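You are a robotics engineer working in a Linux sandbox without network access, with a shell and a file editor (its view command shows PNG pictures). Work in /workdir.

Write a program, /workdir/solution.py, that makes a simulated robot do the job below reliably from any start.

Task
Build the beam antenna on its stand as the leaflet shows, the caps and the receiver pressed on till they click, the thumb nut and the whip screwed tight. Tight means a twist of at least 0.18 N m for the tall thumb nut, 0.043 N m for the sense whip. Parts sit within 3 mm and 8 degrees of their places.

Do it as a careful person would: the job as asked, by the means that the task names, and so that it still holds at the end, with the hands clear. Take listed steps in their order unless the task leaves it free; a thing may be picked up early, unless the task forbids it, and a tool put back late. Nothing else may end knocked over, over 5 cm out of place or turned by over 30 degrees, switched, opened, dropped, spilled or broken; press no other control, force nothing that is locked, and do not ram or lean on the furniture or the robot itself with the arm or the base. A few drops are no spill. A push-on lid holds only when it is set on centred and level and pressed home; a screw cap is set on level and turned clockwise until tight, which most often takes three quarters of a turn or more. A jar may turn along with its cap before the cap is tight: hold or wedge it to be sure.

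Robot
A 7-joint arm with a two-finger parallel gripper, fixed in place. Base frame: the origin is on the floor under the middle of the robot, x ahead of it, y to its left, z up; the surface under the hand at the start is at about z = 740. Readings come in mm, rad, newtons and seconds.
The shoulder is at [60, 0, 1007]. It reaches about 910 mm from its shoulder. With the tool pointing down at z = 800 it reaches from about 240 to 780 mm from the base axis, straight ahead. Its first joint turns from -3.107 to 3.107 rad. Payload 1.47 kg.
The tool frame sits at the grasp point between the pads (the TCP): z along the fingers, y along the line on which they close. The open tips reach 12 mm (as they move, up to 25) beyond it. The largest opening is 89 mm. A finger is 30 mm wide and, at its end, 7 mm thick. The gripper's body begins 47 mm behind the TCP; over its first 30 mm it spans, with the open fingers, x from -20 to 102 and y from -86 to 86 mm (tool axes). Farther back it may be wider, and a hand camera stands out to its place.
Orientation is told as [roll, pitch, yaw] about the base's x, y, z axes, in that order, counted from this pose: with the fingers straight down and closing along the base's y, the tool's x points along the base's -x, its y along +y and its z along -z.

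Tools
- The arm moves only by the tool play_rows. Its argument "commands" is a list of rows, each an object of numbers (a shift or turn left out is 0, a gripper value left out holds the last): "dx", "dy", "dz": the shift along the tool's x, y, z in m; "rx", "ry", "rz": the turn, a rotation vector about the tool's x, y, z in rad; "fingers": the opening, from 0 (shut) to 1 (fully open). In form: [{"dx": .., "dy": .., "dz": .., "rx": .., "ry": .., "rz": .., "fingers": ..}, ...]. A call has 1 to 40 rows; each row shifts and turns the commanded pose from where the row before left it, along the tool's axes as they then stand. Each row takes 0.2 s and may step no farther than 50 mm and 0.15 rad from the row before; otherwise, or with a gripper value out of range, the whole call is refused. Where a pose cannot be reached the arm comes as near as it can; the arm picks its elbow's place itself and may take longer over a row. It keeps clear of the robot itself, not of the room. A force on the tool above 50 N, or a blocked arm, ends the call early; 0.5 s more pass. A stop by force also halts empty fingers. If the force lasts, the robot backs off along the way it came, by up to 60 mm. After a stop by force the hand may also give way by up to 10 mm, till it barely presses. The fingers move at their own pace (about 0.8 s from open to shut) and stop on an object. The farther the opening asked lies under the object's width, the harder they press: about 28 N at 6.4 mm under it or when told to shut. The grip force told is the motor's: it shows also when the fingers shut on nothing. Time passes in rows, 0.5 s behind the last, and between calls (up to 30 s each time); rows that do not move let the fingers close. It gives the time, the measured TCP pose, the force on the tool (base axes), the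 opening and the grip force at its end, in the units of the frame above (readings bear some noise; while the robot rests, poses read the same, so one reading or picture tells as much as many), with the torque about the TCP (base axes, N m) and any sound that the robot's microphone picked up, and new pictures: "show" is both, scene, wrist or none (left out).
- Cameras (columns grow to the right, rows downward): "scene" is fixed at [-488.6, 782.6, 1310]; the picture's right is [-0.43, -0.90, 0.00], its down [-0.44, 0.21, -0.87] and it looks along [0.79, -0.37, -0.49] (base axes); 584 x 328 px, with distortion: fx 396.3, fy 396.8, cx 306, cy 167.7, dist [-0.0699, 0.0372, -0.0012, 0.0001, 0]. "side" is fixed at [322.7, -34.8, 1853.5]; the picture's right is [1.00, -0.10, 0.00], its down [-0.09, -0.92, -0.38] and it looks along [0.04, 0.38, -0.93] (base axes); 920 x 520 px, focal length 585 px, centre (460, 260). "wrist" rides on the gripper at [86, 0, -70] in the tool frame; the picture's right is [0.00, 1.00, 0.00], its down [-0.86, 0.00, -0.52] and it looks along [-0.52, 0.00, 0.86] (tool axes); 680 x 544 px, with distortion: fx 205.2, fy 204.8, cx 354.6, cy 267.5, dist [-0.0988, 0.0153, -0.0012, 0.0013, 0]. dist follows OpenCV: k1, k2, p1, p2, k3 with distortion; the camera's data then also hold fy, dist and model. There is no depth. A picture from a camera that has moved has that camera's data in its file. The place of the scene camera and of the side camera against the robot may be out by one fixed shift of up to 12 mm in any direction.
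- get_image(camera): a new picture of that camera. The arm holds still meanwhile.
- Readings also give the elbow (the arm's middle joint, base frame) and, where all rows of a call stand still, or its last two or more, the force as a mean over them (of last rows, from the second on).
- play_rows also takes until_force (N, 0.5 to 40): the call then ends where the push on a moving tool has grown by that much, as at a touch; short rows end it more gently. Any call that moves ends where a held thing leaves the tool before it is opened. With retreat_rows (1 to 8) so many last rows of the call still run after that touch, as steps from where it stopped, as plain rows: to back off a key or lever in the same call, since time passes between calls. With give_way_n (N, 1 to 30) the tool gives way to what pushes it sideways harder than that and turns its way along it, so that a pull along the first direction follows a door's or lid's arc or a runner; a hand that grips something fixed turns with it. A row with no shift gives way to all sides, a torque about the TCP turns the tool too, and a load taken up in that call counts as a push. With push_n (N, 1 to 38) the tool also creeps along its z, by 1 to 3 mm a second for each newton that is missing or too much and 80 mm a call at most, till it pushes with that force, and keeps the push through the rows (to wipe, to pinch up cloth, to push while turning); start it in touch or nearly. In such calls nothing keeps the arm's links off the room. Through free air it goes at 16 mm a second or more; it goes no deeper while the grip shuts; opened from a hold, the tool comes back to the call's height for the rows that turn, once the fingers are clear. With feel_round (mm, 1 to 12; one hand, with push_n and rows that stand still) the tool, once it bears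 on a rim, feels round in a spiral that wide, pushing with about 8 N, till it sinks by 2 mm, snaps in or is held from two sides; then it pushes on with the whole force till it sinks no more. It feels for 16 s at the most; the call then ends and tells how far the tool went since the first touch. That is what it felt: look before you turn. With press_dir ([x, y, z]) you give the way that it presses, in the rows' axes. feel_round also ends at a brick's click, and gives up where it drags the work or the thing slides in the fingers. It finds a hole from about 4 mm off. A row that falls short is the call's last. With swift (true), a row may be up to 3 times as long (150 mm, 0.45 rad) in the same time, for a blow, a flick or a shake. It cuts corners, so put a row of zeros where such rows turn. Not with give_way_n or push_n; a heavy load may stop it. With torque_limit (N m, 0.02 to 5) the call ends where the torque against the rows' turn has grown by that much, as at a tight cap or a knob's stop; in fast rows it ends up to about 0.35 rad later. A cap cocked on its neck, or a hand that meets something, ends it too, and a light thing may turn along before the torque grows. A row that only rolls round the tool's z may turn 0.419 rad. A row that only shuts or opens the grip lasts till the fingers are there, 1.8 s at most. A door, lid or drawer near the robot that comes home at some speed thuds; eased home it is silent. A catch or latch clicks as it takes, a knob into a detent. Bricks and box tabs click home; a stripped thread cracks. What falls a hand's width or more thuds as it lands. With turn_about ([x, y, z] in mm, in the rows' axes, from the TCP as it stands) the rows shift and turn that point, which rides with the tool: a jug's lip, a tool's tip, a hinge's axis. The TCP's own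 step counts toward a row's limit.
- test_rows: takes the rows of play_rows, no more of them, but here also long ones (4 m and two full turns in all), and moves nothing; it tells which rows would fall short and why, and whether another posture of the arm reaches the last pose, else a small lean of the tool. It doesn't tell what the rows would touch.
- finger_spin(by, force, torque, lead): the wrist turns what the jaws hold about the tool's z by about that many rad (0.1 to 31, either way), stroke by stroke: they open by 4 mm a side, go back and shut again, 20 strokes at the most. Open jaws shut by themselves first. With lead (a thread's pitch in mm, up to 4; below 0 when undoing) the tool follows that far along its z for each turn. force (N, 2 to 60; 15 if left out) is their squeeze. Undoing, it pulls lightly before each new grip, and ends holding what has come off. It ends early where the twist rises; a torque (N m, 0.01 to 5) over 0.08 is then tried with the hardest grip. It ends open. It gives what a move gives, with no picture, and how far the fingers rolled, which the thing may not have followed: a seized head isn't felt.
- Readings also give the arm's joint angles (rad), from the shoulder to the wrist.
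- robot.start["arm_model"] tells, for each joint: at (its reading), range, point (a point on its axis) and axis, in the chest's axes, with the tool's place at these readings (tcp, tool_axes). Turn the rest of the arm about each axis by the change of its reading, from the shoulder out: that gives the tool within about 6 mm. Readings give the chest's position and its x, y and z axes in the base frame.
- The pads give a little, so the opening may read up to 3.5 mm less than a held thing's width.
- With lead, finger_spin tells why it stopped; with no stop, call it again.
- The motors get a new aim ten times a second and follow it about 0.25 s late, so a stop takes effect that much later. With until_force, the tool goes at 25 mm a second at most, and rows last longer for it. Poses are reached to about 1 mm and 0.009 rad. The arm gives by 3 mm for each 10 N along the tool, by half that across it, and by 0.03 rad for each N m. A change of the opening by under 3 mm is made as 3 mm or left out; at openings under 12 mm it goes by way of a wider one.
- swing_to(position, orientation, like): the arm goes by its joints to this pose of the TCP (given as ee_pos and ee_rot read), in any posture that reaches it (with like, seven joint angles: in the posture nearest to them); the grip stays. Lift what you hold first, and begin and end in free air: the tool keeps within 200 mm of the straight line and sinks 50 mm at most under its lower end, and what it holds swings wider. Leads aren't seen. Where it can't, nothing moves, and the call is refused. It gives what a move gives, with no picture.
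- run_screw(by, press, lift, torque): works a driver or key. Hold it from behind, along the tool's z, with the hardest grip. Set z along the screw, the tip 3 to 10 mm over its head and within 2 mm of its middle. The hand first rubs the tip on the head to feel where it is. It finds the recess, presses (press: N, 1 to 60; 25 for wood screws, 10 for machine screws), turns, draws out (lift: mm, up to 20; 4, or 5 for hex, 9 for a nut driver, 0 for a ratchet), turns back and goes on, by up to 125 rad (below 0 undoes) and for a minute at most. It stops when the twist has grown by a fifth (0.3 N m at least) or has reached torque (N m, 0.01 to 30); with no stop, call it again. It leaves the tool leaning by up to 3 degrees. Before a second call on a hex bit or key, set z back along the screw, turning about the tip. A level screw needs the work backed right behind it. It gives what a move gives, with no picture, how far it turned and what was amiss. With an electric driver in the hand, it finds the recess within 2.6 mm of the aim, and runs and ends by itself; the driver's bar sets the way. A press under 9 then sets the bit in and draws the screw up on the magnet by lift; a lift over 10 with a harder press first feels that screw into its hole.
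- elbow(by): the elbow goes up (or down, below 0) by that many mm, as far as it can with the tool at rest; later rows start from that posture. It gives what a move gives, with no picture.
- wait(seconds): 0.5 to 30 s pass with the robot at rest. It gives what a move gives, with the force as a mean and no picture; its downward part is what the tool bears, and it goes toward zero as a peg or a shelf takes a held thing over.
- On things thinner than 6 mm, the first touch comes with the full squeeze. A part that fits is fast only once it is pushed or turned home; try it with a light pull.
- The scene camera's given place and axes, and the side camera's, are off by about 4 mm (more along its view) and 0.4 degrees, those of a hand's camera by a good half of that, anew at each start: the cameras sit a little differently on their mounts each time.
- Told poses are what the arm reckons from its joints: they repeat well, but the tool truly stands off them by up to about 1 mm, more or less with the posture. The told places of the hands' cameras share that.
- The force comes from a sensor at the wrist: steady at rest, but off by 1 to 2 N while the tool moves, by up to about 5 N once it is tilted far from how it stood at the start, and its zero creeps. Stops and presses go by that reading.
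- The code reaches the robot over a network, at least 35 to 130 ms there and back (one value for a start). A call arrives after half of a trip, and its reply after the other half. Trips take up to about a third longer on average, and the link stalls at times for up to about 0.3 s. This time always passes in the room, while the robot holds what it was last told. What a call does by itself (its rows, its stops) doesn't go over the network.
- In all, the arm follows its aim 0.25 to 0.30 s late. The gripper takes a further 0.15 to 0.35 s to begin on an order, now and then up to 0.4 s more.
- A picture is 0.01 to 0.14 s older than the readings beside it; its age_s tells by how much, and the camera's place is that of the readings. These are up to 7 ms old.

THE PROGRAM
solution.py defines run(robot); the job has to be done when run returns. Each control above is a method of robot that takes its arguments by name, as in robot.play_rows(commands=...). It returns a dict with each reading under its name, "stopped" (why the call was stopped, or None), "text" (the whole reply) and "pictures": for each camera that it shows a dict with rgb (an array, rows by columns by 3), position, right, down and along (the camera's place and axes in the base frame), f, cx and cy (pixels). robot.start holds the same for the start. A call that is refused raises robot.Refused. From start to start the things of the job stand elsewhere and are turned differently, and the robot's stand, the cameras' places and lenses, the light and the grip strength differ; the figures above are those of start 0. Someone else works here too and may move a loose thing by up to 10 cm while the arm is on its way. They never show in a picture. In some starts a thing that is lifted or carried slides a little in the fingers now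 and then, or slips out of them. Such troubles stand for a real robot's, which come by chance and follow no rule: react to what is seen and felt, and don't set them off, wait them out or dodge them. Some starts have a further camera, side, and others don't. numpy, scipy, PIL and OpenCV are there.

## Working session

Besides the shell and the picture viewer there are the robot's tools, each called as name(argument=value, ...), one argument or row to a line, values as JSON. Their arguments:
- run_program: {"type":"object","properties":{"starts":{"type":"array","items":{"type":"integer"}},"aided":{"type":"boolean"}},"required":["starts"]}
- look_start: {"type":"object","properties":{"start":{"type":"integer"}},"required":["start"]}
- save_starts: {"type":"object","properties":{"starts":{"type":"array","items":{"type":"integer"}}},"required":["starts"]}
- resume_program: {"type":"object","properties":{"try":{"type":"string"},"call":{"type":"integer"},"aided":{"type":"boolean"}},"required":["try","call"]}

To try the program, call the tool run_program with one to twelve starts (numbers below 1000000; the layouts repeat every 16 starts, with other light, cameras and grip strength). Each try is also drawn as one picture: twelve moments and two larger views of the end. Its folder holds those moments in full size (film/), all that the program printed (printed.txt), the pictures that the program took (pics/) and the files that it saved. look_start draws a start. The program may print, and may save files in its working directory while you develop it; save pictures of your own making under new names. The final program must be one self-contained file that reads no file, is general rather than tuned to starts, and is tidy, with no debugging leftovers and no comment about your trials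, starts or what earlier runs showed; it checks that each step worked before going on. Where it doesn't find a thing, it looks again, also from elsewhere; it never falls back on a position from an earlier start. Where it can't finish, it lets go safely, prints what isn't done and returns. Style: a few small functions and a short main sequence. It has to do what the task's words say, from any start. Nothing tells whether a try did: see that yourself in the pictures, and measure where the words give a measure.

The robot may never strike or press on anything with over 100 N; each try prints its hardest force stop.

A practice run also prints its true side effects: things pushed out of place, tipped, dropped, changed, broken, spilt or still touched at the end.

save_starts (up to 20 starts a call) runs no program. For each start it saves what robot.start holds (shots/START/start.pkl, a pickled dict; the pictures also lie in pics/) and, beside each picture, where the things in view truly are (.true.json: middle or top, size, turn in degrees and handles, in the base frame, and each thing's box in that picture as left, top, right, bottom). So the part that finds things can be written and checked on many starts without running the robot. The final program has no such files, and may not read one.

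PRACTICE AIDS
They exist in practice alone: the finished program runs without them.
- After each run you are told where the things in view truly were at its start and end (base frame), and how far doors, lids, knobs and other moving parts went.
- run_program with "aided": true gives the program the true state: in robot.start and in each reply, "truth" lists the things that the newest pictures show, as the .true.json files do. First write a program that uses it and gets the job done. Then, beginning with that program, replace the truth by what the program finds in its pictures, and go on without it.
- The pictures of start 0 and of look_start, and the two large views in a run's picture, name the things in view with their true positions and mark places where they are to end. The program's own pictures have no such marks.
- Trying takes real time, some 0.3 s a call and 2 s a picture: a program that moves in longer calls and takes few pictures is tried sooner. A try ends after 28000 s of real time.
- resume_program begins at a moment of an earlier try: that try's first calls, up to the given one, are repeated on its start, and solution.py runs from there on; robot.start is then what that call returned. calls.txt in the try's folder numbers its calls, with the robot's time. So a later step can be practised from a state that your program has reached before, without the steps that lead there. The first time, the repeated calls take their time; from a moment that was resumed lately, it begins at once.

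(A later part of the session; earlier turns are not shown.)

run_program(
  starts=[20,21,25,28,32,33,34,35,38,39,42,47],
  aided=true,
)

```text
start 20: the program ran to its end; ended at 1182 s after 450 calls; force stops 0; side effects: none; picture: runs/041_start20/film.png
truly, at the start (base frame, mm): antenna boom middle [393.0, 53.0, 759.0], turned 95.0 degrees; blue antenna element middle [533.0, -124.0, 747.0], turned 142.0 degrees; red antenna element middle [301.0, -432.0, 747.0], turned 26.0 degrees; orange antenna element middle [699.0, -268.0, 747.0], turned -80.0 degrees; yellow antenna element middle [435.0, -320.0, 747.0], turned -15.0 degrees; green antenna element middle [526.0, -340.0, 747.0], turned 16.0 degrees; purple antenna element middle [321.0, -121.0, 747.0], turned -7.0 degrees; tall thumb nut middle [325.0, 157.0, 751.0], turned -63.0 degrees; push cap middle [294.0, 495.0, 747.0], turned -42.0 degrees; push cap middle [317.0, -8.0, 747.0], turned -73.0 degrees; push cap middle [522.0, 184.0, 747.0], turned -22.0 degrees; push cap middle [441.0, 311.0, 747.0], turned -2.0 degrees; push cap middle [569.0, 188.0, 747.0], turned 37.0 degrees; push cap middle [294.0, 315.0, 747.0], turned 172.0 degrees; signal receiver middle [510.0, 275.0, 756.0], turned -123.0 degrees; sense whip middle [508.0, 529.0, 747.0], turned 40.0 degrees
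truly, at the end (base frame, mm): antenna boom middle [523.0, 56.0, 809.0], turned -90.0 degrees; blue antenna element middle [522.0, 190.0, 813.0], turned 90.0 degrees; red antenna element middle [522.0, 137.0, 813.0], turned 90.0 degrees; orange antenna element middle [523.0, 84.0, 813.0], turned 90.0 degrees; yellow antenna element middle [523.0, -4.0, 813.0], turned 90.0 degrees; green antenna element middle [582.0, -59.0, 747.0], turned 91.0 degrees; purple antenna element middle [321.0, -121.0, 747.0], turned -7.0 degrees; tall thumb nut middle [523.0, 40.0, 823.0], turned 19.0 degrees; push cap middle [294.0, 495.0, 747.0], turned -42.0 degrees; push cap middle [317.0, -8.0, 747.0], turned -73.0 degrees; push cap middle [301.0, 402.0, 747.0], turned 5.0 degrees; push cap middle [441.0, 311.0, 747.0], turned -2.0 degrees; push cap middle [374.0, 436.0, 747.0], turned 53.0 degrees; push cap middle [294.0, 315.0, 747.0], turned 172.0 degrees; signal receiver middle [437.0, 383.0, 756.0], turned -30.0 degrees; sense whip middle [371.0, 519.0, 769.0], turned -45.0 degrees
Starting the step anew: [call 142 carry step 0] STRESS drop boom swing 0.80
Starting the step anew: [call 284 carry step 4] STRESS drop orange element swing 0.93
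Starting the step anew: [call 387 carry step 6] STRESS drop green element swing 0.77
Starting the step anew: [call 414 mount_next step 6] there is no way to take the green element
Starting the step anew: [call 432 mount_next step 6] there is no way to take the green element
Starting the step anew: [call 450 mount_next step 6] there is no way to take the green element
calls 450 looks 107 sim 1182s real 2443s cpu 471s

start 21: the program ran to its end; ended at 1232 s after 495 calls; force stops 0; side effects: none; picture: runs/041_start21/film.png
truly, at the start (base frame, mm): antenna boom middle [347.0, -30.0, 759.0], turned 80.0 degrees; blue antenna element middle [544.0, -191.0, 747.0], turned -92.0 degrees; red antenna element middle [309.0, -390.0, 747.0], turned 24.0 degrees; orange antenna element middle [804.0, -197.0, 747.0], turned 132.0 degrees; yellow antenna element middle [417.0, -391.0, 747.0], turned 167.0 degrees; green antenna element middle [627.0, -350.0, 747.0], turned -176.0 degrees; purple antenna element middle [521.0, -106.0, 747.0], turned 53.0 degrees; tall thumb nut middle [369.0, 472.0, 751.0], turned -85.0 degrees; push cap middle [345.0, 553.0, 747.0], turned -115.0 degrees; push cap middle [402.0, 356.0, 747.0], turned 130.0 degrees; push cap middle [557.0, 209.0, 747.0], turned 24.0 degrees; push cap middle [556.0, 287.0, 747.0], turned 101.0 degrees; push cap middle [620.0, 374.0, 747.0], turned -169.0 degrees; push cap middle [643.0, 466.0, 747.0], turned 177.0 degrees; signal receiver middle [429.0, 297.0, 758.0], turned -39.0 degrees; sense whip middle [550.0, 479.0, 747.0], turned -167.0 degrees
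truly, at the end (base frame, mm): antenna boom middle [523.0, 57.0, 809.0], turned -90.0 degrees; blue antenna element middle [523.0, 191.0, 813.0], turned -90.0 degrees; red antenna element middle [600.0, 33.0, 777.0], turned -147.0 degrees; orange antenna element middle [357.0, -308.0, 747.0], turned 0.0 degrees; yellow antenna element middle [417.0, -391.0, 747.0], turned 167.0 degrees; green antenna element middle [627.0, -350.0, 747.0], turned -176.0 degrees; purple antenna element middle [611.0, -143.0, 747.0], turned 119.0 degrees; tall thumb nut middle [523.0, 40.0, 823.0], turned 79.0 degrees; push cap middle [345.0, 553.0, 747.0], turned -115.0 degrees; push cap middle [402.0, 356.0, 747.0], turned 130.0 degrees; push cap middle [331.0, 314.0, 747.0], turned 37.0 degrees; push cap middle [556.0, 287.0, 747.0], turned 101.0 degrees; push cap middle [620.0, 374.0, 747.0], turned -169.0 degrees; push cap middle [403.0, 444.0, 747.0], turned -173.0 degrees; signal receiver middle [378.0, 245.0, 756.0], turned -30.0 degrees; sense whip middle [303.0, 484.0, 769.0], turned -35.0 degrees
Starting the step anew: [call 46 carry step 0] the held thing left the tool; the commanded pose is now the measured one
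Starting the step anew: [call 222 carry step 1] STRESS drop thumb nut swing 0.60
Starting the step anew: [call 348 carry step 3] STRESS drop red element swing 0.66
Starting the step anew: [call 413 carry step 3] STRESS drop red element swing 0.69
Starting the step anew: [call 459 mount_next step 3] there is no way to take the red element
Starting the step anew: [call 477 mount_next step 3] there is no way to take the red element
Starting the step anew: [call 495 mount_next step 3] there is no way to take the red element
calls 495 looks 120 sim 1232s real 2345s cpu 374s

start 25: the program ran to its end; ended at 1572 s after 694 calls; force stops 0; side effects: none; picture: runs/041_start25/film.png
truly, at the start (base frame, mm): antenna boom middle [303.0, 205.0, 759.0], turned 145.0 degrees; blue antenna element middle [716.0, 45.0, 747.0], turned 53.0 degrees; red antenna element middle [549.0, -65.0, 747.0], turned 45.0 degrees; orange antenna element middle [831.0, 171.0, 747.0], turned -174.0 degrees; yellow antenna element middle [683.0, 3.0, 747.0], turned 47.0 degrees; green antenna element middle [649.0, 253.0, 747.0], turned -10.0 degrees; purple antenna element middle [626.0, -56.0, 747.0], turned 45.0 degrees; tall thumb nut middle [143.0, 487.0, 751.0], turned 163.0 degrees; push cap middle [60.0, 542.0, 747.0], turned 130.0 degrees; push cap middle [114.0, 415.0, 747.0], turned 114.0 degrees; push cap middle [45.0, 621.0, 747.0], turned 29.0 degrees; push cap middle [398.0, 410.0, 747.0], turned 31.0 degrees; push cap middle [326.0, 353.0, 747.0], turned 153.0 degrees; push cap middle [357.0, 594.0, 747.0], turned 37.0 degrees; signal receiver middle [45.0, 476.0, 756.0], turned 173.0 degrees; sense whip middle [213.0, 420.0, 747.0], turned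 89.0 degrees
truly, at the end (base frame, mm): 
Starting the step anew: [call 142 carry step 0] STRESS drop boom swing 0.90
Starting the step anew: [call 256 carry step 2] stopped in row 5: the held thing left the tool; the commanded pose is now the measured one
Starting the step anew: [call 347 carry step 5] STRESS drop yellow element swing 0.63
Starting the step anew: [call 438 carry step 8] STRESS drop cap swing 0.92
Starting the step anew: [call 480 carry step 8] stopped in row 5: the held thing left the tool; the commanded pose is now the measured one
Starting the step anew: [call 530 carry step 8] STRESS drop cap lift 85
Starting the step anew: [call 620 press step 8] the cap did not click
Starting the step anew: [call 674 grasp step 8] there is no way to take the cap
Starting the step anew: [call 694 grasp step 8] there is no way to take the cap
calls 694 looks 164 sim 1572s real 2756s cpu 504s

start 28: the program ran to its end; ended at 1855 s after 910 calls; force stops 0; side effects: none; picture: runs/041_start28/film.png
truly, at the start (base frame, mm): antenna boom middle [376.0, -86.0, 759.0], turned -91.0 degrees; blue antenna element middle [519.0, -448.0, 747.0], turned -151.0 degrees; red antenna element middle [310.0, -444.0, 747.0], turned -9.0 degrees; orange antenna element middle [605.0, -455.0, 747.0], turned -177.0 degrees; yellow antenna element middle [283.0, -201.0, 747.0], turned -36.0 degrees; green antenna element middle [555.0, -264.0, 747.0], turned -117.0 degrees; purple antenna element middle [397.0, -413.0, 747.0], turned -15.0 degrees; tall thumb nut middle [427.0, 163.0, 751.0], turned -35.0 degrees; push cap middle [433.0, 267.0, 747.0], turned 106.0 degrees; push cap middle [380.0, 211.0, 747.0], turned -70.0 degrees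; push cap middle [540.0, 40.0, 747.0], turned 40.0 degrees; push cap middle [364.0, 305.0, 747.0], turned -81.0 degrees; push cap middle [294.0, 241.0, 747.0], turned 122.0 degrees; push cap middle [630.0, -26.0, 747.0], turned 19.0 degrees; signal receiver middle [434.0, 378.0, 756.0], turned 85.0 degrees; sense whip middle [296.0, 158.0, 747.0], turned -37.0 degrees
truly, at the end (base frame, mm): antenna boom middle [523.0, -45.0, 809.0], turned -90.0 degrees; blue antenna element middle [523.0, 89.0, 813.0], turned -89.0 degrees; red antenna element middle [523.0, 36.0, 813.0], turned 90.0 degrees; orange antenna element middle [523.0, -17.0, 813.0], turned 90.0 degrees; yellow antenna element middle [523.0, -105.0, 813.0], turned -90.0 degrees; green antenna element middle [523.0, -171.0, 813.0], turned -90.0 degrees; purple antenna element middle [523.0, -237.0, 813.0], turned 90.0 degrees; tall thumb nut middle [523.0, -60.0, 823.0], turned 96.0 degrees; push cap middle [523.0, -17.0, 828.0], turned 101.0 degrees; push cap middle [523.0, 36.0, 828.0], turned -73.0 degrees; push cap middle [523.0, 89.0, 828.0], turned -127.0 degrees; push cap middle [522.0, -171.0, 828.0], turned -123.0 degrees; push cap middle [523.0, -105.0, 828.0], turned 43.0 degrees; push cap middle [468.0, -74.0, 764.0], turned 124.0 degrees; signal receiver middle [434.0, 378.0, 756.0], turned 85.0 degrees; sense whip middle [300.0, 457.0, 769.0], turned 164.0 degrees
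Starting the step anew: [call 95 carry step 0] the cap does not sit right in the fingers
Starting the step anew: [call 163 carry step 0] STRESS drop boom swing 0.60
Starting the step anew: [call 274 carry step 1] STRESS drop thumb nut swing 0.60
Starting the step anew: [call 411 carry step 3] stopped in row 1: the held thing left the tool; the commanded pose is now the measured one
Starting the step anew: [call 505 carry step 7] the held thing left the tool; the commanded pose is now the measured one
Starting the step anew: [call 561 carry step 8] STRESS drop cap swing 0.60
Starting the step anew: [call 601 carry step 8] the held thing left the tool; the commanded pose is now the measured one
Starting the step anew: [call 737 carry step 11] the held thing left the tool; the commanded pose is now the measured one
Starting the step anew: [call 819 mount_next step 13] the cap is not to be seen
Starting the step anew: [call 849 mount_next step 13] the cap is not to be seen
Starting the step anew: [call 880 mount_next step 13] the cap is not to be seen
Starting the step anew: [call 910 mount_next step 13] the cap is not to be seen
calls 910 looks 217 sim 1854s real 2843s cpu 407s

start 32: the program ran to its end; ended at 1328 s after 533 calls; force stops 0; side effects: none; picture: runs/041_start32/film.png
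truly, at the start (base frame, mm): antenna boom middle [298.0, 303.0, 759.0], turned 140.0 degrees; blue antenna element middle [842.0, 338.0, 747.0], turned 47.0 degrees; red antenna element middle [537.0, 80.0, 747.0], turned 77.0 degrees; orange antenna element middle [598.0, 211.0, 747.0], turned 46.0 degrees; yellow antenna element middle [619.0, 133.0, 747.0], turned 45.0 degrees; green antenna element middle [740.0, 178.0, 747.0], turned -106.0 degrees; purple antenna element middle [628.0, 342.0, 747.0], turned -71.0 degrees; tall thumb nut middle [269.0, 614.0, 751.0], turned -128.0 degrees; push cap middle [100.0, 777.0, 747.0], turned 60.0 degrees; push cap middle [101.0, 712.0, 747.0], turned 67.0 degrees; push cap middle [6.0, 534.0, 747.0], turned -44.0 degrees; push cap middle [347.0, 686.0, 747.0], turned 165.0 degrees; push cap middle [186.0, 605.0, 747.0], turned 64.0 degrees; push cap middle [242.0, 499.0, 747.0], turned 162.0 degrees; signal receiver middle [273.0, 432.0, 756.0], turned -162.0 degrees; sense whip middle [332.0, 611.0, 747.0], turned -154.0 degrees
truly, at the end (base frame, mm): antenna boom middle [436.0, 445.0, 809.0], turned -45.0 degrees; blue antenna element middle [525.0, 356.0, 813.0], turned 135.0 degrees; red antenna element middle [537.0, 80.0, 747.0], turned 77.0 degrees; orange antenna element middle [598.0, 211.0, 747.0], turned 46.0 degrees; yellow antenna element middle [619.0, 133.0, 747.0], turned 45.0 degrees; green antenna element middle [740.0, 178.0, 747.0], turned -106.0 degrees; purple antenna element middle [104.0, 513.0, 747.0], turned 0.0 degrees; tall thumb nut middle [447.0, 433.0, 823.0], turned -1.0 degrees; push cap middle [20.0, 688.0, 747.0], turned 62.0 degrees; push cap middle [116.0, 652.0, 747.0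], turned 80.0 degrees; push cap middle [6.0, 534.0, 747.0], turned -44.0 degrees; push cap middle [-41.0, 628.0, 747.0], turned -175.0 degrees; push cap middle [186.0, 605.0, 747.0], turned 64.0 degrees; push cap middle [36.0, 608.0, 747.0], turned 166.0 degrees; signal receiver middle [264.0, 421.0, 760.0], turned -120.0 degrees; sense whip middle [291.0, 322.0, 769.0], turned -44.0 degrees
Starting the step anew: [call 47 carry step 0] STRESS drop thumb nut swing 0.60
Starting the step anew: [call 274 carry step 1] STRESS drop thumb nut lift 46
Starting the step anew: [call 315 carry step 1] STRESS drop thumb nut swing 0.76
Starting the step anew: [call 422 carry step 2] STRESS drop blue element swing 0.60
Starting the step anew: [call 461 mount_next step 2] the blue element is not to be seen
Starting the step anew: [call 497 mount_next step 2] the blue element is not to be seen
Starting the step anew: [call 533 mount_next step 2] the blue element is not to be seen
calls 533 looks 134 sim 1328s real 2250s cpu 356s

start 33: the program ran to its end; ended at 559 s after 264 calls; force stops 0; side effects: none; picture: runs/041_start33/film.png
truly, at the start (base frame, mm): antenna boom middle [343.0, 107.0, 759.0], turned -91.0 degrees; blue antenna element middle [508.0, -281.0, 747.0], turned -180.0 degrees; red antenna element middle [277.0, -250.0, 747.0], turned 170.0 degrees; orange antenna element middle [388.0, -24.0, 747.0], turned -1.0 degrees; yellow antenna element middle [593.0, -312.0, 747.0], turned -140.0 degrees; green antenna element middle [549.0, -103.0, 747.0], turned -63.0 degrees; purple antenna element middle [390.0, -250.0, 747.0], turned -18.0 degrees; tall thumb nut middle [423.0, 131.0, 751.0], turned -83.0 degrees; push cap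 middle [516.0, 228.0, 747.0], turned 87.0 degrees; push cap middle [285.0, 91.0, 747.0], turned -78.0 degrees; push cap middle [390.0, 280.0, 747.0], turned -149.0 degrees; push cap middle [525.0, 296.0, 747.0], turned 83.0 degrees; push cap middle [448.0, 282.0, 747.0], turned -142.0 degrees; push cap middle [726.0, 323.0, 747.0], turned -9.0 degrees; signal receiver middle [483.0, 519.0, 756.0], turned 52.0 degrees; sense whip middle [303.0, 363.0, 747.0], turned 159.0 degrees
truly, at the end (base frame, mm): antenna boom middle [523.0, 55.0, 809.0], turned -90.0 degrees; blue antenna element middle [508.0, -281.0, 747.0], turned -180.0 degrees; red antenna element middle [277.0, -250.0, 747.0], turned 170.0 degrees; orange antenna element middle [388.0, -24.0, 747.0], turned -1.0 degrees; yellow antenna element middle [593.0, -312.0, 747.0], turned -140.0 degrees; green antenna element middle [336.0, -379.0, 747.0], turned -150.0 degrees; purple antenna element middle [390.0, -250.0, 747.0], turned -18.0 degrees; tall thumb nut middle [497.0, 89.0, 773.0], turned -136.0 degrees; push cap middle [418.0, 357.0, 747.0], turned 170.0 degrees; push cap middle [301.0, 447.0, 747.0], turned -56.0 degrees; push cap middle [390.0, 280.0, 747.0], turned -149.0 degrees; push cap middle [525.0, 296.0, 747.0], turned 83.0 degrees; push cap middle [448.0, 282.0, 747.0], turned -142.0 degrees; push cap middle [376.0, 423.0, 747.0], turned -104.0 degrees; signal receiver middle [483.0, 519.0, 756.0], turned 52.0 degrees; sense whip middle [301.0, 533.0, 769.0], turned -30.0 degrees
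Starting the step anew: [call 170 carry step 1] STRESS drop thumb nut swing 0.65
Starting the step anew: [call 202 mount_next step 1] the thumb nut is not to be seen
Starting the step anew: [call 233 mount_next step 1] the thumb nut is not to be seen
Starting the step anew: [call 264 mount_next step 1] the thumb nut is not to be seen
calls 264 looks 69 sim 559s real 1174s cpu 150s

start 34: the program ran to its end; ended at 2071 s after 1046 calls; force stops 0; side effects: none; picture: runs/041_start34/film.png
truly, at the start (base frame, mm): antenna boom middle [308.0, -55.0, 759.0], turned -93.0 degrees; blue antenna element middle [469.0, -472.0, 747.0], turned -9.0 degrees; red antenna element middle [389.0, -517.0, 747.0], turned -13.0 degrees; orange antenna element middle [569.0, -202.0, 747.0], turned -109.0 degrees; yellow antenna element middle [417.0, -163.0, 747.0], turned -6.0 degrees; green antenna element middle [629.0, -373.0, 747.0], turned 5.0 degrees; purple antenna element middle [371.0, -335.0, 747.0], turned 93.0 degrees; tall thumb nut middle [632.0, 80.0, 751.0], turned 82.0 degrees; push cap middle [477.0, 313.0, 747.0], turned 34.0 degrees; push cap middle [472.0, 155.0, 747.0], turned -61.0 degrees; push cap middle [372.0, 218.0, 747.0], turned -128.0 degrees; push cap middle [676.0, 153.0, 747.0], turned -52.0 degrees; push cap middle [507.0, 41.0, 747.0], turned 180.0 degrees; push cap middle [360.0, 62.0, 747.0], turned -151.0 degrees; signal receiver middle [396.0, 336.0, 756.0], turned -98.0 degrees; sense whip middle [711.0, 229.0, 747.0], turned -31.0 degrees
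truly, at the end (base frame, mm): antenna boom middle [523.0, -43.0, 809.0], turned -90.0 degrees; blue antenna element middle [523.0, 90.0, 813.0], turned -90.0 degrees; red antenna element middle [523.0, 37.0, 813.0], turned -90.0 degrees; orange antenna element middle [523.0, -16.0, 813.0], turned -90.0 degrees; yellow antenna element middle [523.0, -104.0, 813.0], turned 90.0 degrees; green antenna element middle [523.0, -170.0, 813.0], turned 90.0 degrees; purple antenna element middle [523.0, -235.0, 813.0], turned -90.0 degrees; tall thumb nut middle [523.0, -60.0, 823.0], turned 160.0 degrees; push cap middle [523.0, -235.0, 828.0], turned 25.0 degrees; push cap middle [523.0, 91.0, 828.0], turned 179.0 degrees; push cap middle [523.0, -169.0, 828.0], turned -157.0 degrees; push cap middle [523.0, -15.0, 828.0], turned -76.0 degrees; push cap middle [523.0, -103.0, 828.0], turned -177.0 degrees; push cap middle [523.0, 38.0, 828.0], turned 142.0 degrees; signal receiver middle [523.0, 145.0, 831.0], turned -90.0 degrees; sense whip middle [523.0, 154.0, 875.0], turned 127.0 degrees
Starting the step anew: [call 170 carry step 2] STRESS drop blue element swing 0.69
Starting the step anew: [call 240 carry step 2] STRESS drop blue element swing 0.94
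Starting the step anew: [call 272 mount_next step 2] the blue element is not to be seen
Starting the step anew: [call 366 carry step 3] STRESS drop red element swing 0.92
Starting the step anew: [call 418 carry step 3] STRESS drop red element swing 0.60
Starting the step anew: [call 544 carry step 7] STRESS drop purple element swing 0.70
Starting the step anew: [call 696 insert step 8] the cap does not go on
Starting the step anew: [call 770 grasp step 8] there is no way to take the cap
The antenna is built.
calls 1046 looks 201 sim 2071s real 3098s cpu 346s

start 35: the program ran to its end; ended at 1644 s after 703 calls; force stops 0; side effects: none; picture: runs/041_start35/film.png
truly, at the start (base frame, mm): antenna boom middle [316.0, 240.0, 759.0], turned -44.0 degrees; blue antenna element middle [691.0, 176.0, 747.0], turned -14.0 degrees; red antenna element middle [524.0, -32.0, 747.0], turned -134.0 degrees; orange antenna element middle [526.0, 222.0, 747.0], turned 3.0 degrees; yellow antenna element middle [383.0, 87.0, 747.0], turned 66.0 degrees; green antenna element middle [465.0, 157.0, 747.0], turned 39.0 degrees; purple antenna element middle [672.0, -18.0, 747.0], turned 82.0 degrees; tall thumb nut middle [139.0, 344.0, 751.0], turned -167.0 degrees; push cap middle [356.0, 557.0, 747.0], turned 32.0 degrees; push cap middle [148.0, 736.0, 747.0], turned -10.0 degrees; push cap middle [-3.0, 465.0, 747.0], turned 73.0 degrees; push cap middle [307.0, 595.0, 747.0], turned 117.0 degrees; push cap middle [296.0, 537.0, 747.0], turned -129.0 degrees; push cap middle [380.0, 463.0, 747.0], turned -96.0 degrees; signal receiver middle [91.0, 601.0, 756.0], turned 94.0 degrees; sense whip middle [148.0, 526.0, 747.0], turned 25.0 degrees
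truly, at the end (base frame, mm): antenna boom middle [436.0, 375.0, 809.0], turned -45.0 degrees; blue antenna element middle [342.0, 470.0, 813.0], turned 131.0 degrees; red antenna element middle [379.0, 433.0, 813.0], turned -45.0 degrees; orange antenna element middle [417.0, 395.0, 813.0], turned -46.0 degrees; yellow antenna element middle [479.0, 332.0, 813.0], turned 135.0 degrees; green antenna element middle [525.0, 286.0, 813.0], turned 135.0 degrees; purple antenna element middle [572.0, 239.0, 813.0], turned 135.0 degrees; tall thumb nut middle [448.0, 363.0, 823.0], turned 4.0 degrees; push cap middle [342.0, 470.0, 828.0], turned -10.0 degrees; push cap middle [478.0, 332.0, 828.0], turned 31.0 degrees; push cap middle [416.0, 395.0, 828.0], turned 68.0 degrees; push cap middle [356.0, 511.0, 747.0], turned 123.0 degrees; push cap middle [379.0, 433.0, 828.0], turned 28.0 degrees; push cap middle [373.0, 400.0, 747.0], turned 119.0 degrees; signal receiver middle [141.0, 503.0, 756.0], turned 30.0 degrees; sense whip middle [56.0, 494.0, 769.0], turned 172.0 degrees
Starting the step anew: [call 58 grasp step 0] the fingers missed the cap
Starting the step anew: [call 225 carry step 2] STRESS drop blue element swing 0.62
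Starting the step anew: [call 420 carry step 9] STRESS drop cap swing 0.55
Starting the step anew: [call 513 carry step 11] STRESS drop cap swing 0.84
Starting the step anew: [call 594 carry step 11] STRESS drop cap swing 0.59
Starting the step anew: [call 648 mount_next step 12] there is no way to take the cap
Starting the step anew: [call 667 mount_next step 12] there is no way to take the cap
Starting the step anew: [call 685 mount_next step 12] there is no way to take the cap
Starting the step anew: [call 703 mount_next step 12] there is no way to take the cap
calls 703 looks 154 sim 1644s real 5144s cpu 2560s

start 38: the program ran to its end; ended at 2342 s after 1083 calls; force stops 0; side effects: none; picture: runs/041_start38/film.png
truly, at the start (base frame, mm): antenna boom middle [306.0, 233.0, 759.0], turned 130.0 degrees; blue antenna element middle [808.0, 297.0, 747.0], turned 52.0 degrees; red antenna element middle [611.0, 156.0, 747.0], turned -139.0 degrees; orange antenna element middle [406.0, 250.0, 747.0], turned 40.0 degrees; yellow antenna element middle [569.0, 107.0, 747.0], turned 43.0 degrees; green antenna element middle [533.0, 353.0, 747.0], turned -175.0 degrees; purple antenna element middle [677.0, 244.0, 747.0], turned -159.0 degrees; tall thumb nut middle [269.0, 703.0, 751.0], turned 65.0 degrees; push cap middle [3.0, 619.0, 747.0], turned -158.0 degrees; push cap middle [175.0, 775.0, 747.0], turned 70.0 degrees; push cap middle [476.0, 500.0, 747.0], turned -65.0 degrees; push cap middle [258.0, 390.0, 747.0], turned -150.0 degrees; push cap middle [95.0, 392.0, 747.0], turned -10.0 degrees; push cap middle [265.0, 508.0, 747.0], turned 51.0 degrees; signal receiver middle [162.0, 646.0, 760.0], turned -44.0 degrees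; sense whip middle [66.0, 666.0, 747.0], turned -65.0 degrees
truly, at the end (base frame, mm): antenna boom middle [365.0, 445.0, 809.0], turned -45.0 degrees; blue antenna element middle [270.0, 539.0, 813.0], turned 135.0 degrees; red antenna element middle [308.0, 502.0, 813.0], turned -45.0 degrees; orange antenna element middle [345.0, 465.0, 813.0], turned -45.0 degrees; yellow antenna element middle [408.0, 403.0, 813.0], turned 135.0 degrees; green antenna element middle [455.0, 357.0, 813.0], turned 135.0 degrees; purple antenna element middle [502.0, 310.0, 813.0], turned 135.0 degrees; tall thumb nut middle [377.0, 434.0, 823.0], turned -58.0 degrees; push cap middle [455.0, 356.0, 828.0], turned -161.0 degrees; push cap middle [307.0, 502.0, 828.0], turned 72.0 degrees; push cap middle [408.0, 403.0, 828.0], turned 43.0 degrees; push cap middle [269.0, 539.0, 828.0], turned 55.0 degrees; push cap middle [345.0, 464.0, 828.0], turned -44.0 degrees; push cap middle [502.0, 310.0, 828.0], turned 59.0 degrees; signal receiver middle [231.0, 577.0, 831.0], turned -45.0 degrees; sense whip middle [225.0, 583.0, 875.0], turned -169.0 degrees
Starting the step anew: [call 27 carry step 0] stopped in row 5: the held thing left the tool; the commanded pose is now the measured one
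Starting the step anew: [call 224 carry step 1] STRESS drop thumb nut swing 0.78
Starting the step anew: [call 296 carry step 1] STRESS drop thumb nut swing 0.59
Starting the step anew: [call 453 carry step 5] STRESS drop yellow element lift 85
Starting the step anew: [call 531 carry step 7] STRESS drop purple element swing 0.94
Starting the step anew: [call 584 carry step 7] the held thing left the tool; the commanded pose is now the measured one
Starting the step anew: [call 641 carry step 7] STRESS drop purple element swing 0.65
Starting the step anew: [call 717 carry step 7] stopped in row 5: the held thing left the tool; the commanded pose is now the measured one
Starting the step anew: [call 966 carry step 14] the held thing left the tool; the commanded pose is now the measured one
The antenna is built.
calls 1083 looks 212 sim 2342s real 3474s cpu 508s

start 39: the program ran to its end; ended at 735 s after 358 calls; force stops 0; side effects: ya knob on the floor; picture: runs/041_start39/film.png
truly, at the start (base frame, mm): antenna boom middle [338.0, 228.0, 759.0], turned -47.0 degrees; blue antenna element middle [535.0, 270.0, 747.0], turned -24.0 degrees; red antenna element middle [496.0, 132.0, 747.0], turned 42.0 degrees; orange antenna element middle [726.0, 195.0, 747.0], turned 45.0 degrees; yellow antenna element middle [798.0, 286.0, 747.0], turned 70.0 degrees; green antenna element middle [698.0, 68.0, 747.0], turned -170.0 degrees; purple antenna element middle [561.0, -24.0, 747.0], turned 91.0 degrees; tall thumb nut middle [255.0, 243.0, 751.0], turned 33.0 degrees; push cap middle [89.0, 423.0, 747.0], turned 45.0 degrees; push cap middle [260.0, 403.0, 747.0], turned -123.0 degrees; push cap middle [259.0, 482.0, 747.0], turned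 -132.0 degrees; push cap middle [-94.0, 607.0, 747.0], turned -43.0 degrees; push cap middle [44.0, 519.0, 747.0], turned -144.0 degrees; push cap middle [361.0, 539.0, 747.0], turned -61.0 degrees; signal receiver middle [66.0, 666.0, 760.0], turned 1.0 degrees; sense whip middle [-1.0, 591.0, 747.0], turned -176.0 degrees
truly, at the end (base frame, mm): antenna boom middle [401.0, 410.0, 809.0], turned -45.0 degrees; blue antenna element middle [569.0, 183.0, 747.0], turned -120.0 degrees; red antenna element middle [496.0, 132.0, 747.0], turned 42.0 degrees; orange antenna element middle [726.0, 195.0, 747.0], turned 45.0 degrees; yellow antenna element middle [632.0, -105.0, 747.0], turned 60.0 degrees; green antenna element middle [698.0, 68.0, 747.0], turned -170.0 degrees; purple antenna element middle [561.0, -24.0, 747.0], turned 91.0 degrees; tall thumb nut middle [-397.0, 558.0, 11.0], turned 144.0 degrees; push cap middle [89.0, 423.0, 747.0], turned 45.0 degrees; push cap middle [616.0, 52.0, 747.0], turned 155.0 degrees; push cap middle [115.0, 505.0, 747.0], turned -53.0 degrees; push cap middle [-94.0, 607.0, 747.0], turned -43.0 degrees; push cap middle [44.0, 519.0, 747.0], turned -144.0 degrees; push cap middle [194.0, 526.0, 747.0], turned -89.0 degrees; signal receiver middle [-37.0, 669.0, 760.0], turned -120.0 degrees; sense whip middle [-27.0, 556.0, 769.0], turned -73.0 degrees
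Starting the step anew: [call 61 carry step 0] stopped in row 5: the held thing left the tool; the commanded pose is now the measured one
Starting the step anew: [call 188 carry step 0] STRESS drop whip swing 0.71
Starting the step anew: [call 269 carry step 1] STRESS drop thumb nut swing 0.76
Starting the step anew: [call 301 mount_next step 1] the thumb nut is not to be seen
Starting the step anew: [call 327 mount_next step 1] the thumb nut is not to be seen
Starting the step anew: [call 358 mount_next step 1] the thumb nut is not to be seen
calls 358 looks 95 sim 735s real 1389s cpu 190s

start 42: the program ran to its end; ended at 1984 s after 948 calls; force stops 0; side effects: none; picture: runs/041_start42/film.png
truly, at the start (base frame, mm): antenna boom middle [362.0, 195.0, 759.0], turned 100.0 degrees; blue antenna element middle [582.0, 18.0, 747.0], turned 76.0 degrees; red antenna element middle [464.0, 110.0, 747.0], turned 179.0 degrees; orange antenna element middle [761.0, -121.0, 747.0], turned 51.0 degrees; yellow antenna element middle [505.0, -185.0, 747.0], turned 15.0 degrees; green antenna element middle [610.0, -106.0, 747.0], turned 4.0 degrees; purple antenna element middle [419.0, -135.0, 747.0], turned 9.0 degrees; tall thumb nut middle [487.0, 606.0, 751.0], turned -99.0 degrees; push cap middle [598.0, 367.0, 747.0], turned 91.0 degrees; push cap middle [349.0, 633.0, 747.0], turned -57.0 degrees; push cap middle [361.0, 545.0, 747.0], turned 27.0 degrees; push cap middle [465.0, 293.0, 747.0], turned -17.0 degrees; push cap middle [583.0, 448.0, 747.0], turned 89.0 degrees; push cap middle [698.0, 361.0, 747.0], turned 131.0 degrees; signal receiver middle [648.0, 396.0, 756.0], turned 91.0 degrees; sense whip middle [566.0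, 307.0, 747.0], turned -76.0 degrees
truly, at the end (base frame, mm): antenna boom middle [573.0, 206.0, 809.0], turned -90.0 degrees; blue antenna element middle [572.0, 339.0, 813.0], turned 90.0 degrees; red antenna element middle [572.0, 287.0, 813.0], turned 90.0 degrees; orange antenna element middle [573.0, 234.0, 813.0], turned 91.0 degrees; yellow antenna element middle [574.0, 145.0, 813.0], turned -90.0 degrees; green antenna element middle [574.0, 79.0, 813.0], turned 90.0 degrees; purple antenna element middle [574.0, 14.0, 813.0], turned 90.0 degrees; tall thumb nut middle [573.0, 190.0, 823.0], turned -130.0 degrees; push cap middle [572.0, 287.0, 828.0], turned 129.0 degrees; push cap middle [573.0, 146.0, 828.0], turned -61.0 degrees; push cap middle [573.0, 234.0, 828.0], turned 31.0 degrees; push cap middle [572.0, 340.0, 828.0], turned -50.0 degrees; push cap middle [578.0, 366.0, 813.0], turned 48.0 degrees; push cap middle [565.0, 350.0, 747.0], turned -177.0 degrees; signal receiver middle [373.0, -323.0, 760.0], turned 0.0 degrees; sense whip middle [424.0, 237.0, 769.0], turned -58.0 degrees
Starting the step anew: [call 170 grasp step 0] there is no way to take the whip
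Starting the step anew: [call 337 carry step 5] STRESS drop yellow element swing 0.89
Starting the step anew: [call 459 carry step 8] STRESS drop cap swing 0.78
Starting the step anew: [call 517 carry step 8] STRESS drop cap swing 0.86
Starting the step anew: [call 588 carry step 9] STRESS drop cap swing 0.71
Starting the step anew: [call 638 carry step 9] STRESS drop cap lift 69
Starting the step anew: [call 700 grasp step 9] there is no way to take the cap
Starting the step anew: [call 856 mount_next step 12] the cap is not to be seen
Starting the step anew: [call 887 mount_next step 12] the cap is not to be seen
Starting the step anew: [call 918 mount_next step 12] the cap is not to be seen
Starting the step anew: [call 948 mount_next step 12] the cap is not to be seen
calls 948 looks 227 sim 1984s real 2836s cpu 349s

start 47: the program ran to its end; ended at 1861 s after 778 calls; force stops 0; side effects: none; picture: runs/041_start47/film.png
truly, at the start (base frame, mm): antenna boom middle [330.0, -183.0, 759.0], turned 90.0 degrees; blue antenna element middle [480.0, -482.0, 747.0], turned -164.0 degrees; red antenna element middle [352.0, -492.0, 747.0], turned 151.0 degrees; orange antenna element middle [646.0, -526.0, 747.0], turned -157.0 degrees; yellow antenna element middle [441.0, -356.0, 747.0], turned -85.0 degrees; green antenna element middle [750.0, -385.0, 747.0], turned -112.0 degrees; purple antenna element middle [561.0, -277.0, 747.0], turned -82.0 degrees; tall thumb nut middle [622.0, -6.0, 751.0], turned -6.0 degrees; push cap middle [391.0, 273.0, 747.0], turned 38.0 degrees; push cap middle [674.0, 302.0, 747.0], turned -67.0 degrees; push cap middle [293.0, 200.0, 747.0], turned 13.0 degrees; push cap middle [470.0,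 188.0, 747.0], turned 43.0 degrees; push cap middle [491.0, 89.0, 747.0], turned 46.0 degrees; push cap middle [583.0, 89.0, 747.0], turned -162.0 degrees; signal receiver middle [657.0, 168.0, 756.0], turned 79.0 degrees; sense whip middle [315.0, 82.0, 747.0], turned 66.0 degrees
truly, at the end (base frame, mm): antenna boom middle [523.0, -94.0, 809.0], turned -90.0 degrees; blue antenna element middle [523.0, 40.0, 813.0], turned -90.0 degrees; red antenna element middle [523.0, -13.0, 813.0], turned 90.0 degrees; orange antenna element middle [523.0, -66.0, 813.0], turned 90.0 degrees; yellow antenna element middle [523.0, -154.0, 813.0], turned -90.0 degrees; green antenna element middle [524.0, -220.0, 813.0], turned -90.0 degrees; purple antenna element middle [524.0, -286.0, 813.0], turned -90.0 degrees; tall thumb nut middle [523.0, -110.0, 823.0], turned -110.0 degrees; push cap middle [522.0, 5.0, 828.0], turned 20.0 degrees; push cap middle [523.0, -66.0, 828.0], turned -151.0 degrees; push cap middle [523.0, -13.0, 828.0], turned -55.0 degrees; push cap middle [517.0, 6.0, 813.0], turned -65.0 degrees; push cap middle [523.0, -154.0, 828.0], turned -121.0 degrees; push cap middle [523.0, 40.0, 828.0], turned 133.0 degrees; signal receiver middle [656.0, 177.0, 756.0], turned -180.0 degrees; sense whip middle [301.0, 443.0, 769.0], turned -37.0 degrees
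Starting the step anew: [call 241 carry step 4] STRESS drop orange element swing 0.92
Starting the step anew: [call 409 carry step 9] STRESS drop cap swing 0.70
Starting the step anew: [call 449 carry step 9] STRESS drop cap swing 0.81
Starting the step anew: [call 519 carry step 10] STRESS drop cap swing 0.82
Starting the step anew: [call 579 mount_next step 11] there is no way to take the cap
Starting the step anew: [call 610 mount_next step 11] there is no way to take the cap
Starting the step anew: [call 687 mount_next step 12] the cap is not to be seen
Starting the step anew: [call 717 mount_next step 12] the cap is not to be seen
Starting the step anew: [call 748 mount_next step 12] the cap is not to be seen
Starting the step anew: [call 778 mount_next step 12] the cap is not to be seen
calls 778 looks 188 sim 1861s real 4149s cpu 1436s
```

```bash
cd /workdir; wc -l src/*; ls runs | tail -30
```

```text
  139 src/1_shapes.py
  145 src/2_kit.py
  370 src/3_vision.py
  186 src/4_arm.py
  175 src/5_plan.py
  421 src/6_job.py
 1436 total
039_start24
039_start26
039_start27
039_start29
039_start30
039_start31
040_start20
040_start21
040_start25
040_start28
040_start32
040_start33
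040_start34
040_start35
040_start38
040_start39
040_start42
040_start47
041_start20
041_start21
041_start25
041_start28
041_start32
041_start33
041_start34
041_start35
041_start38
041_start39
041_start42
041_start47
```

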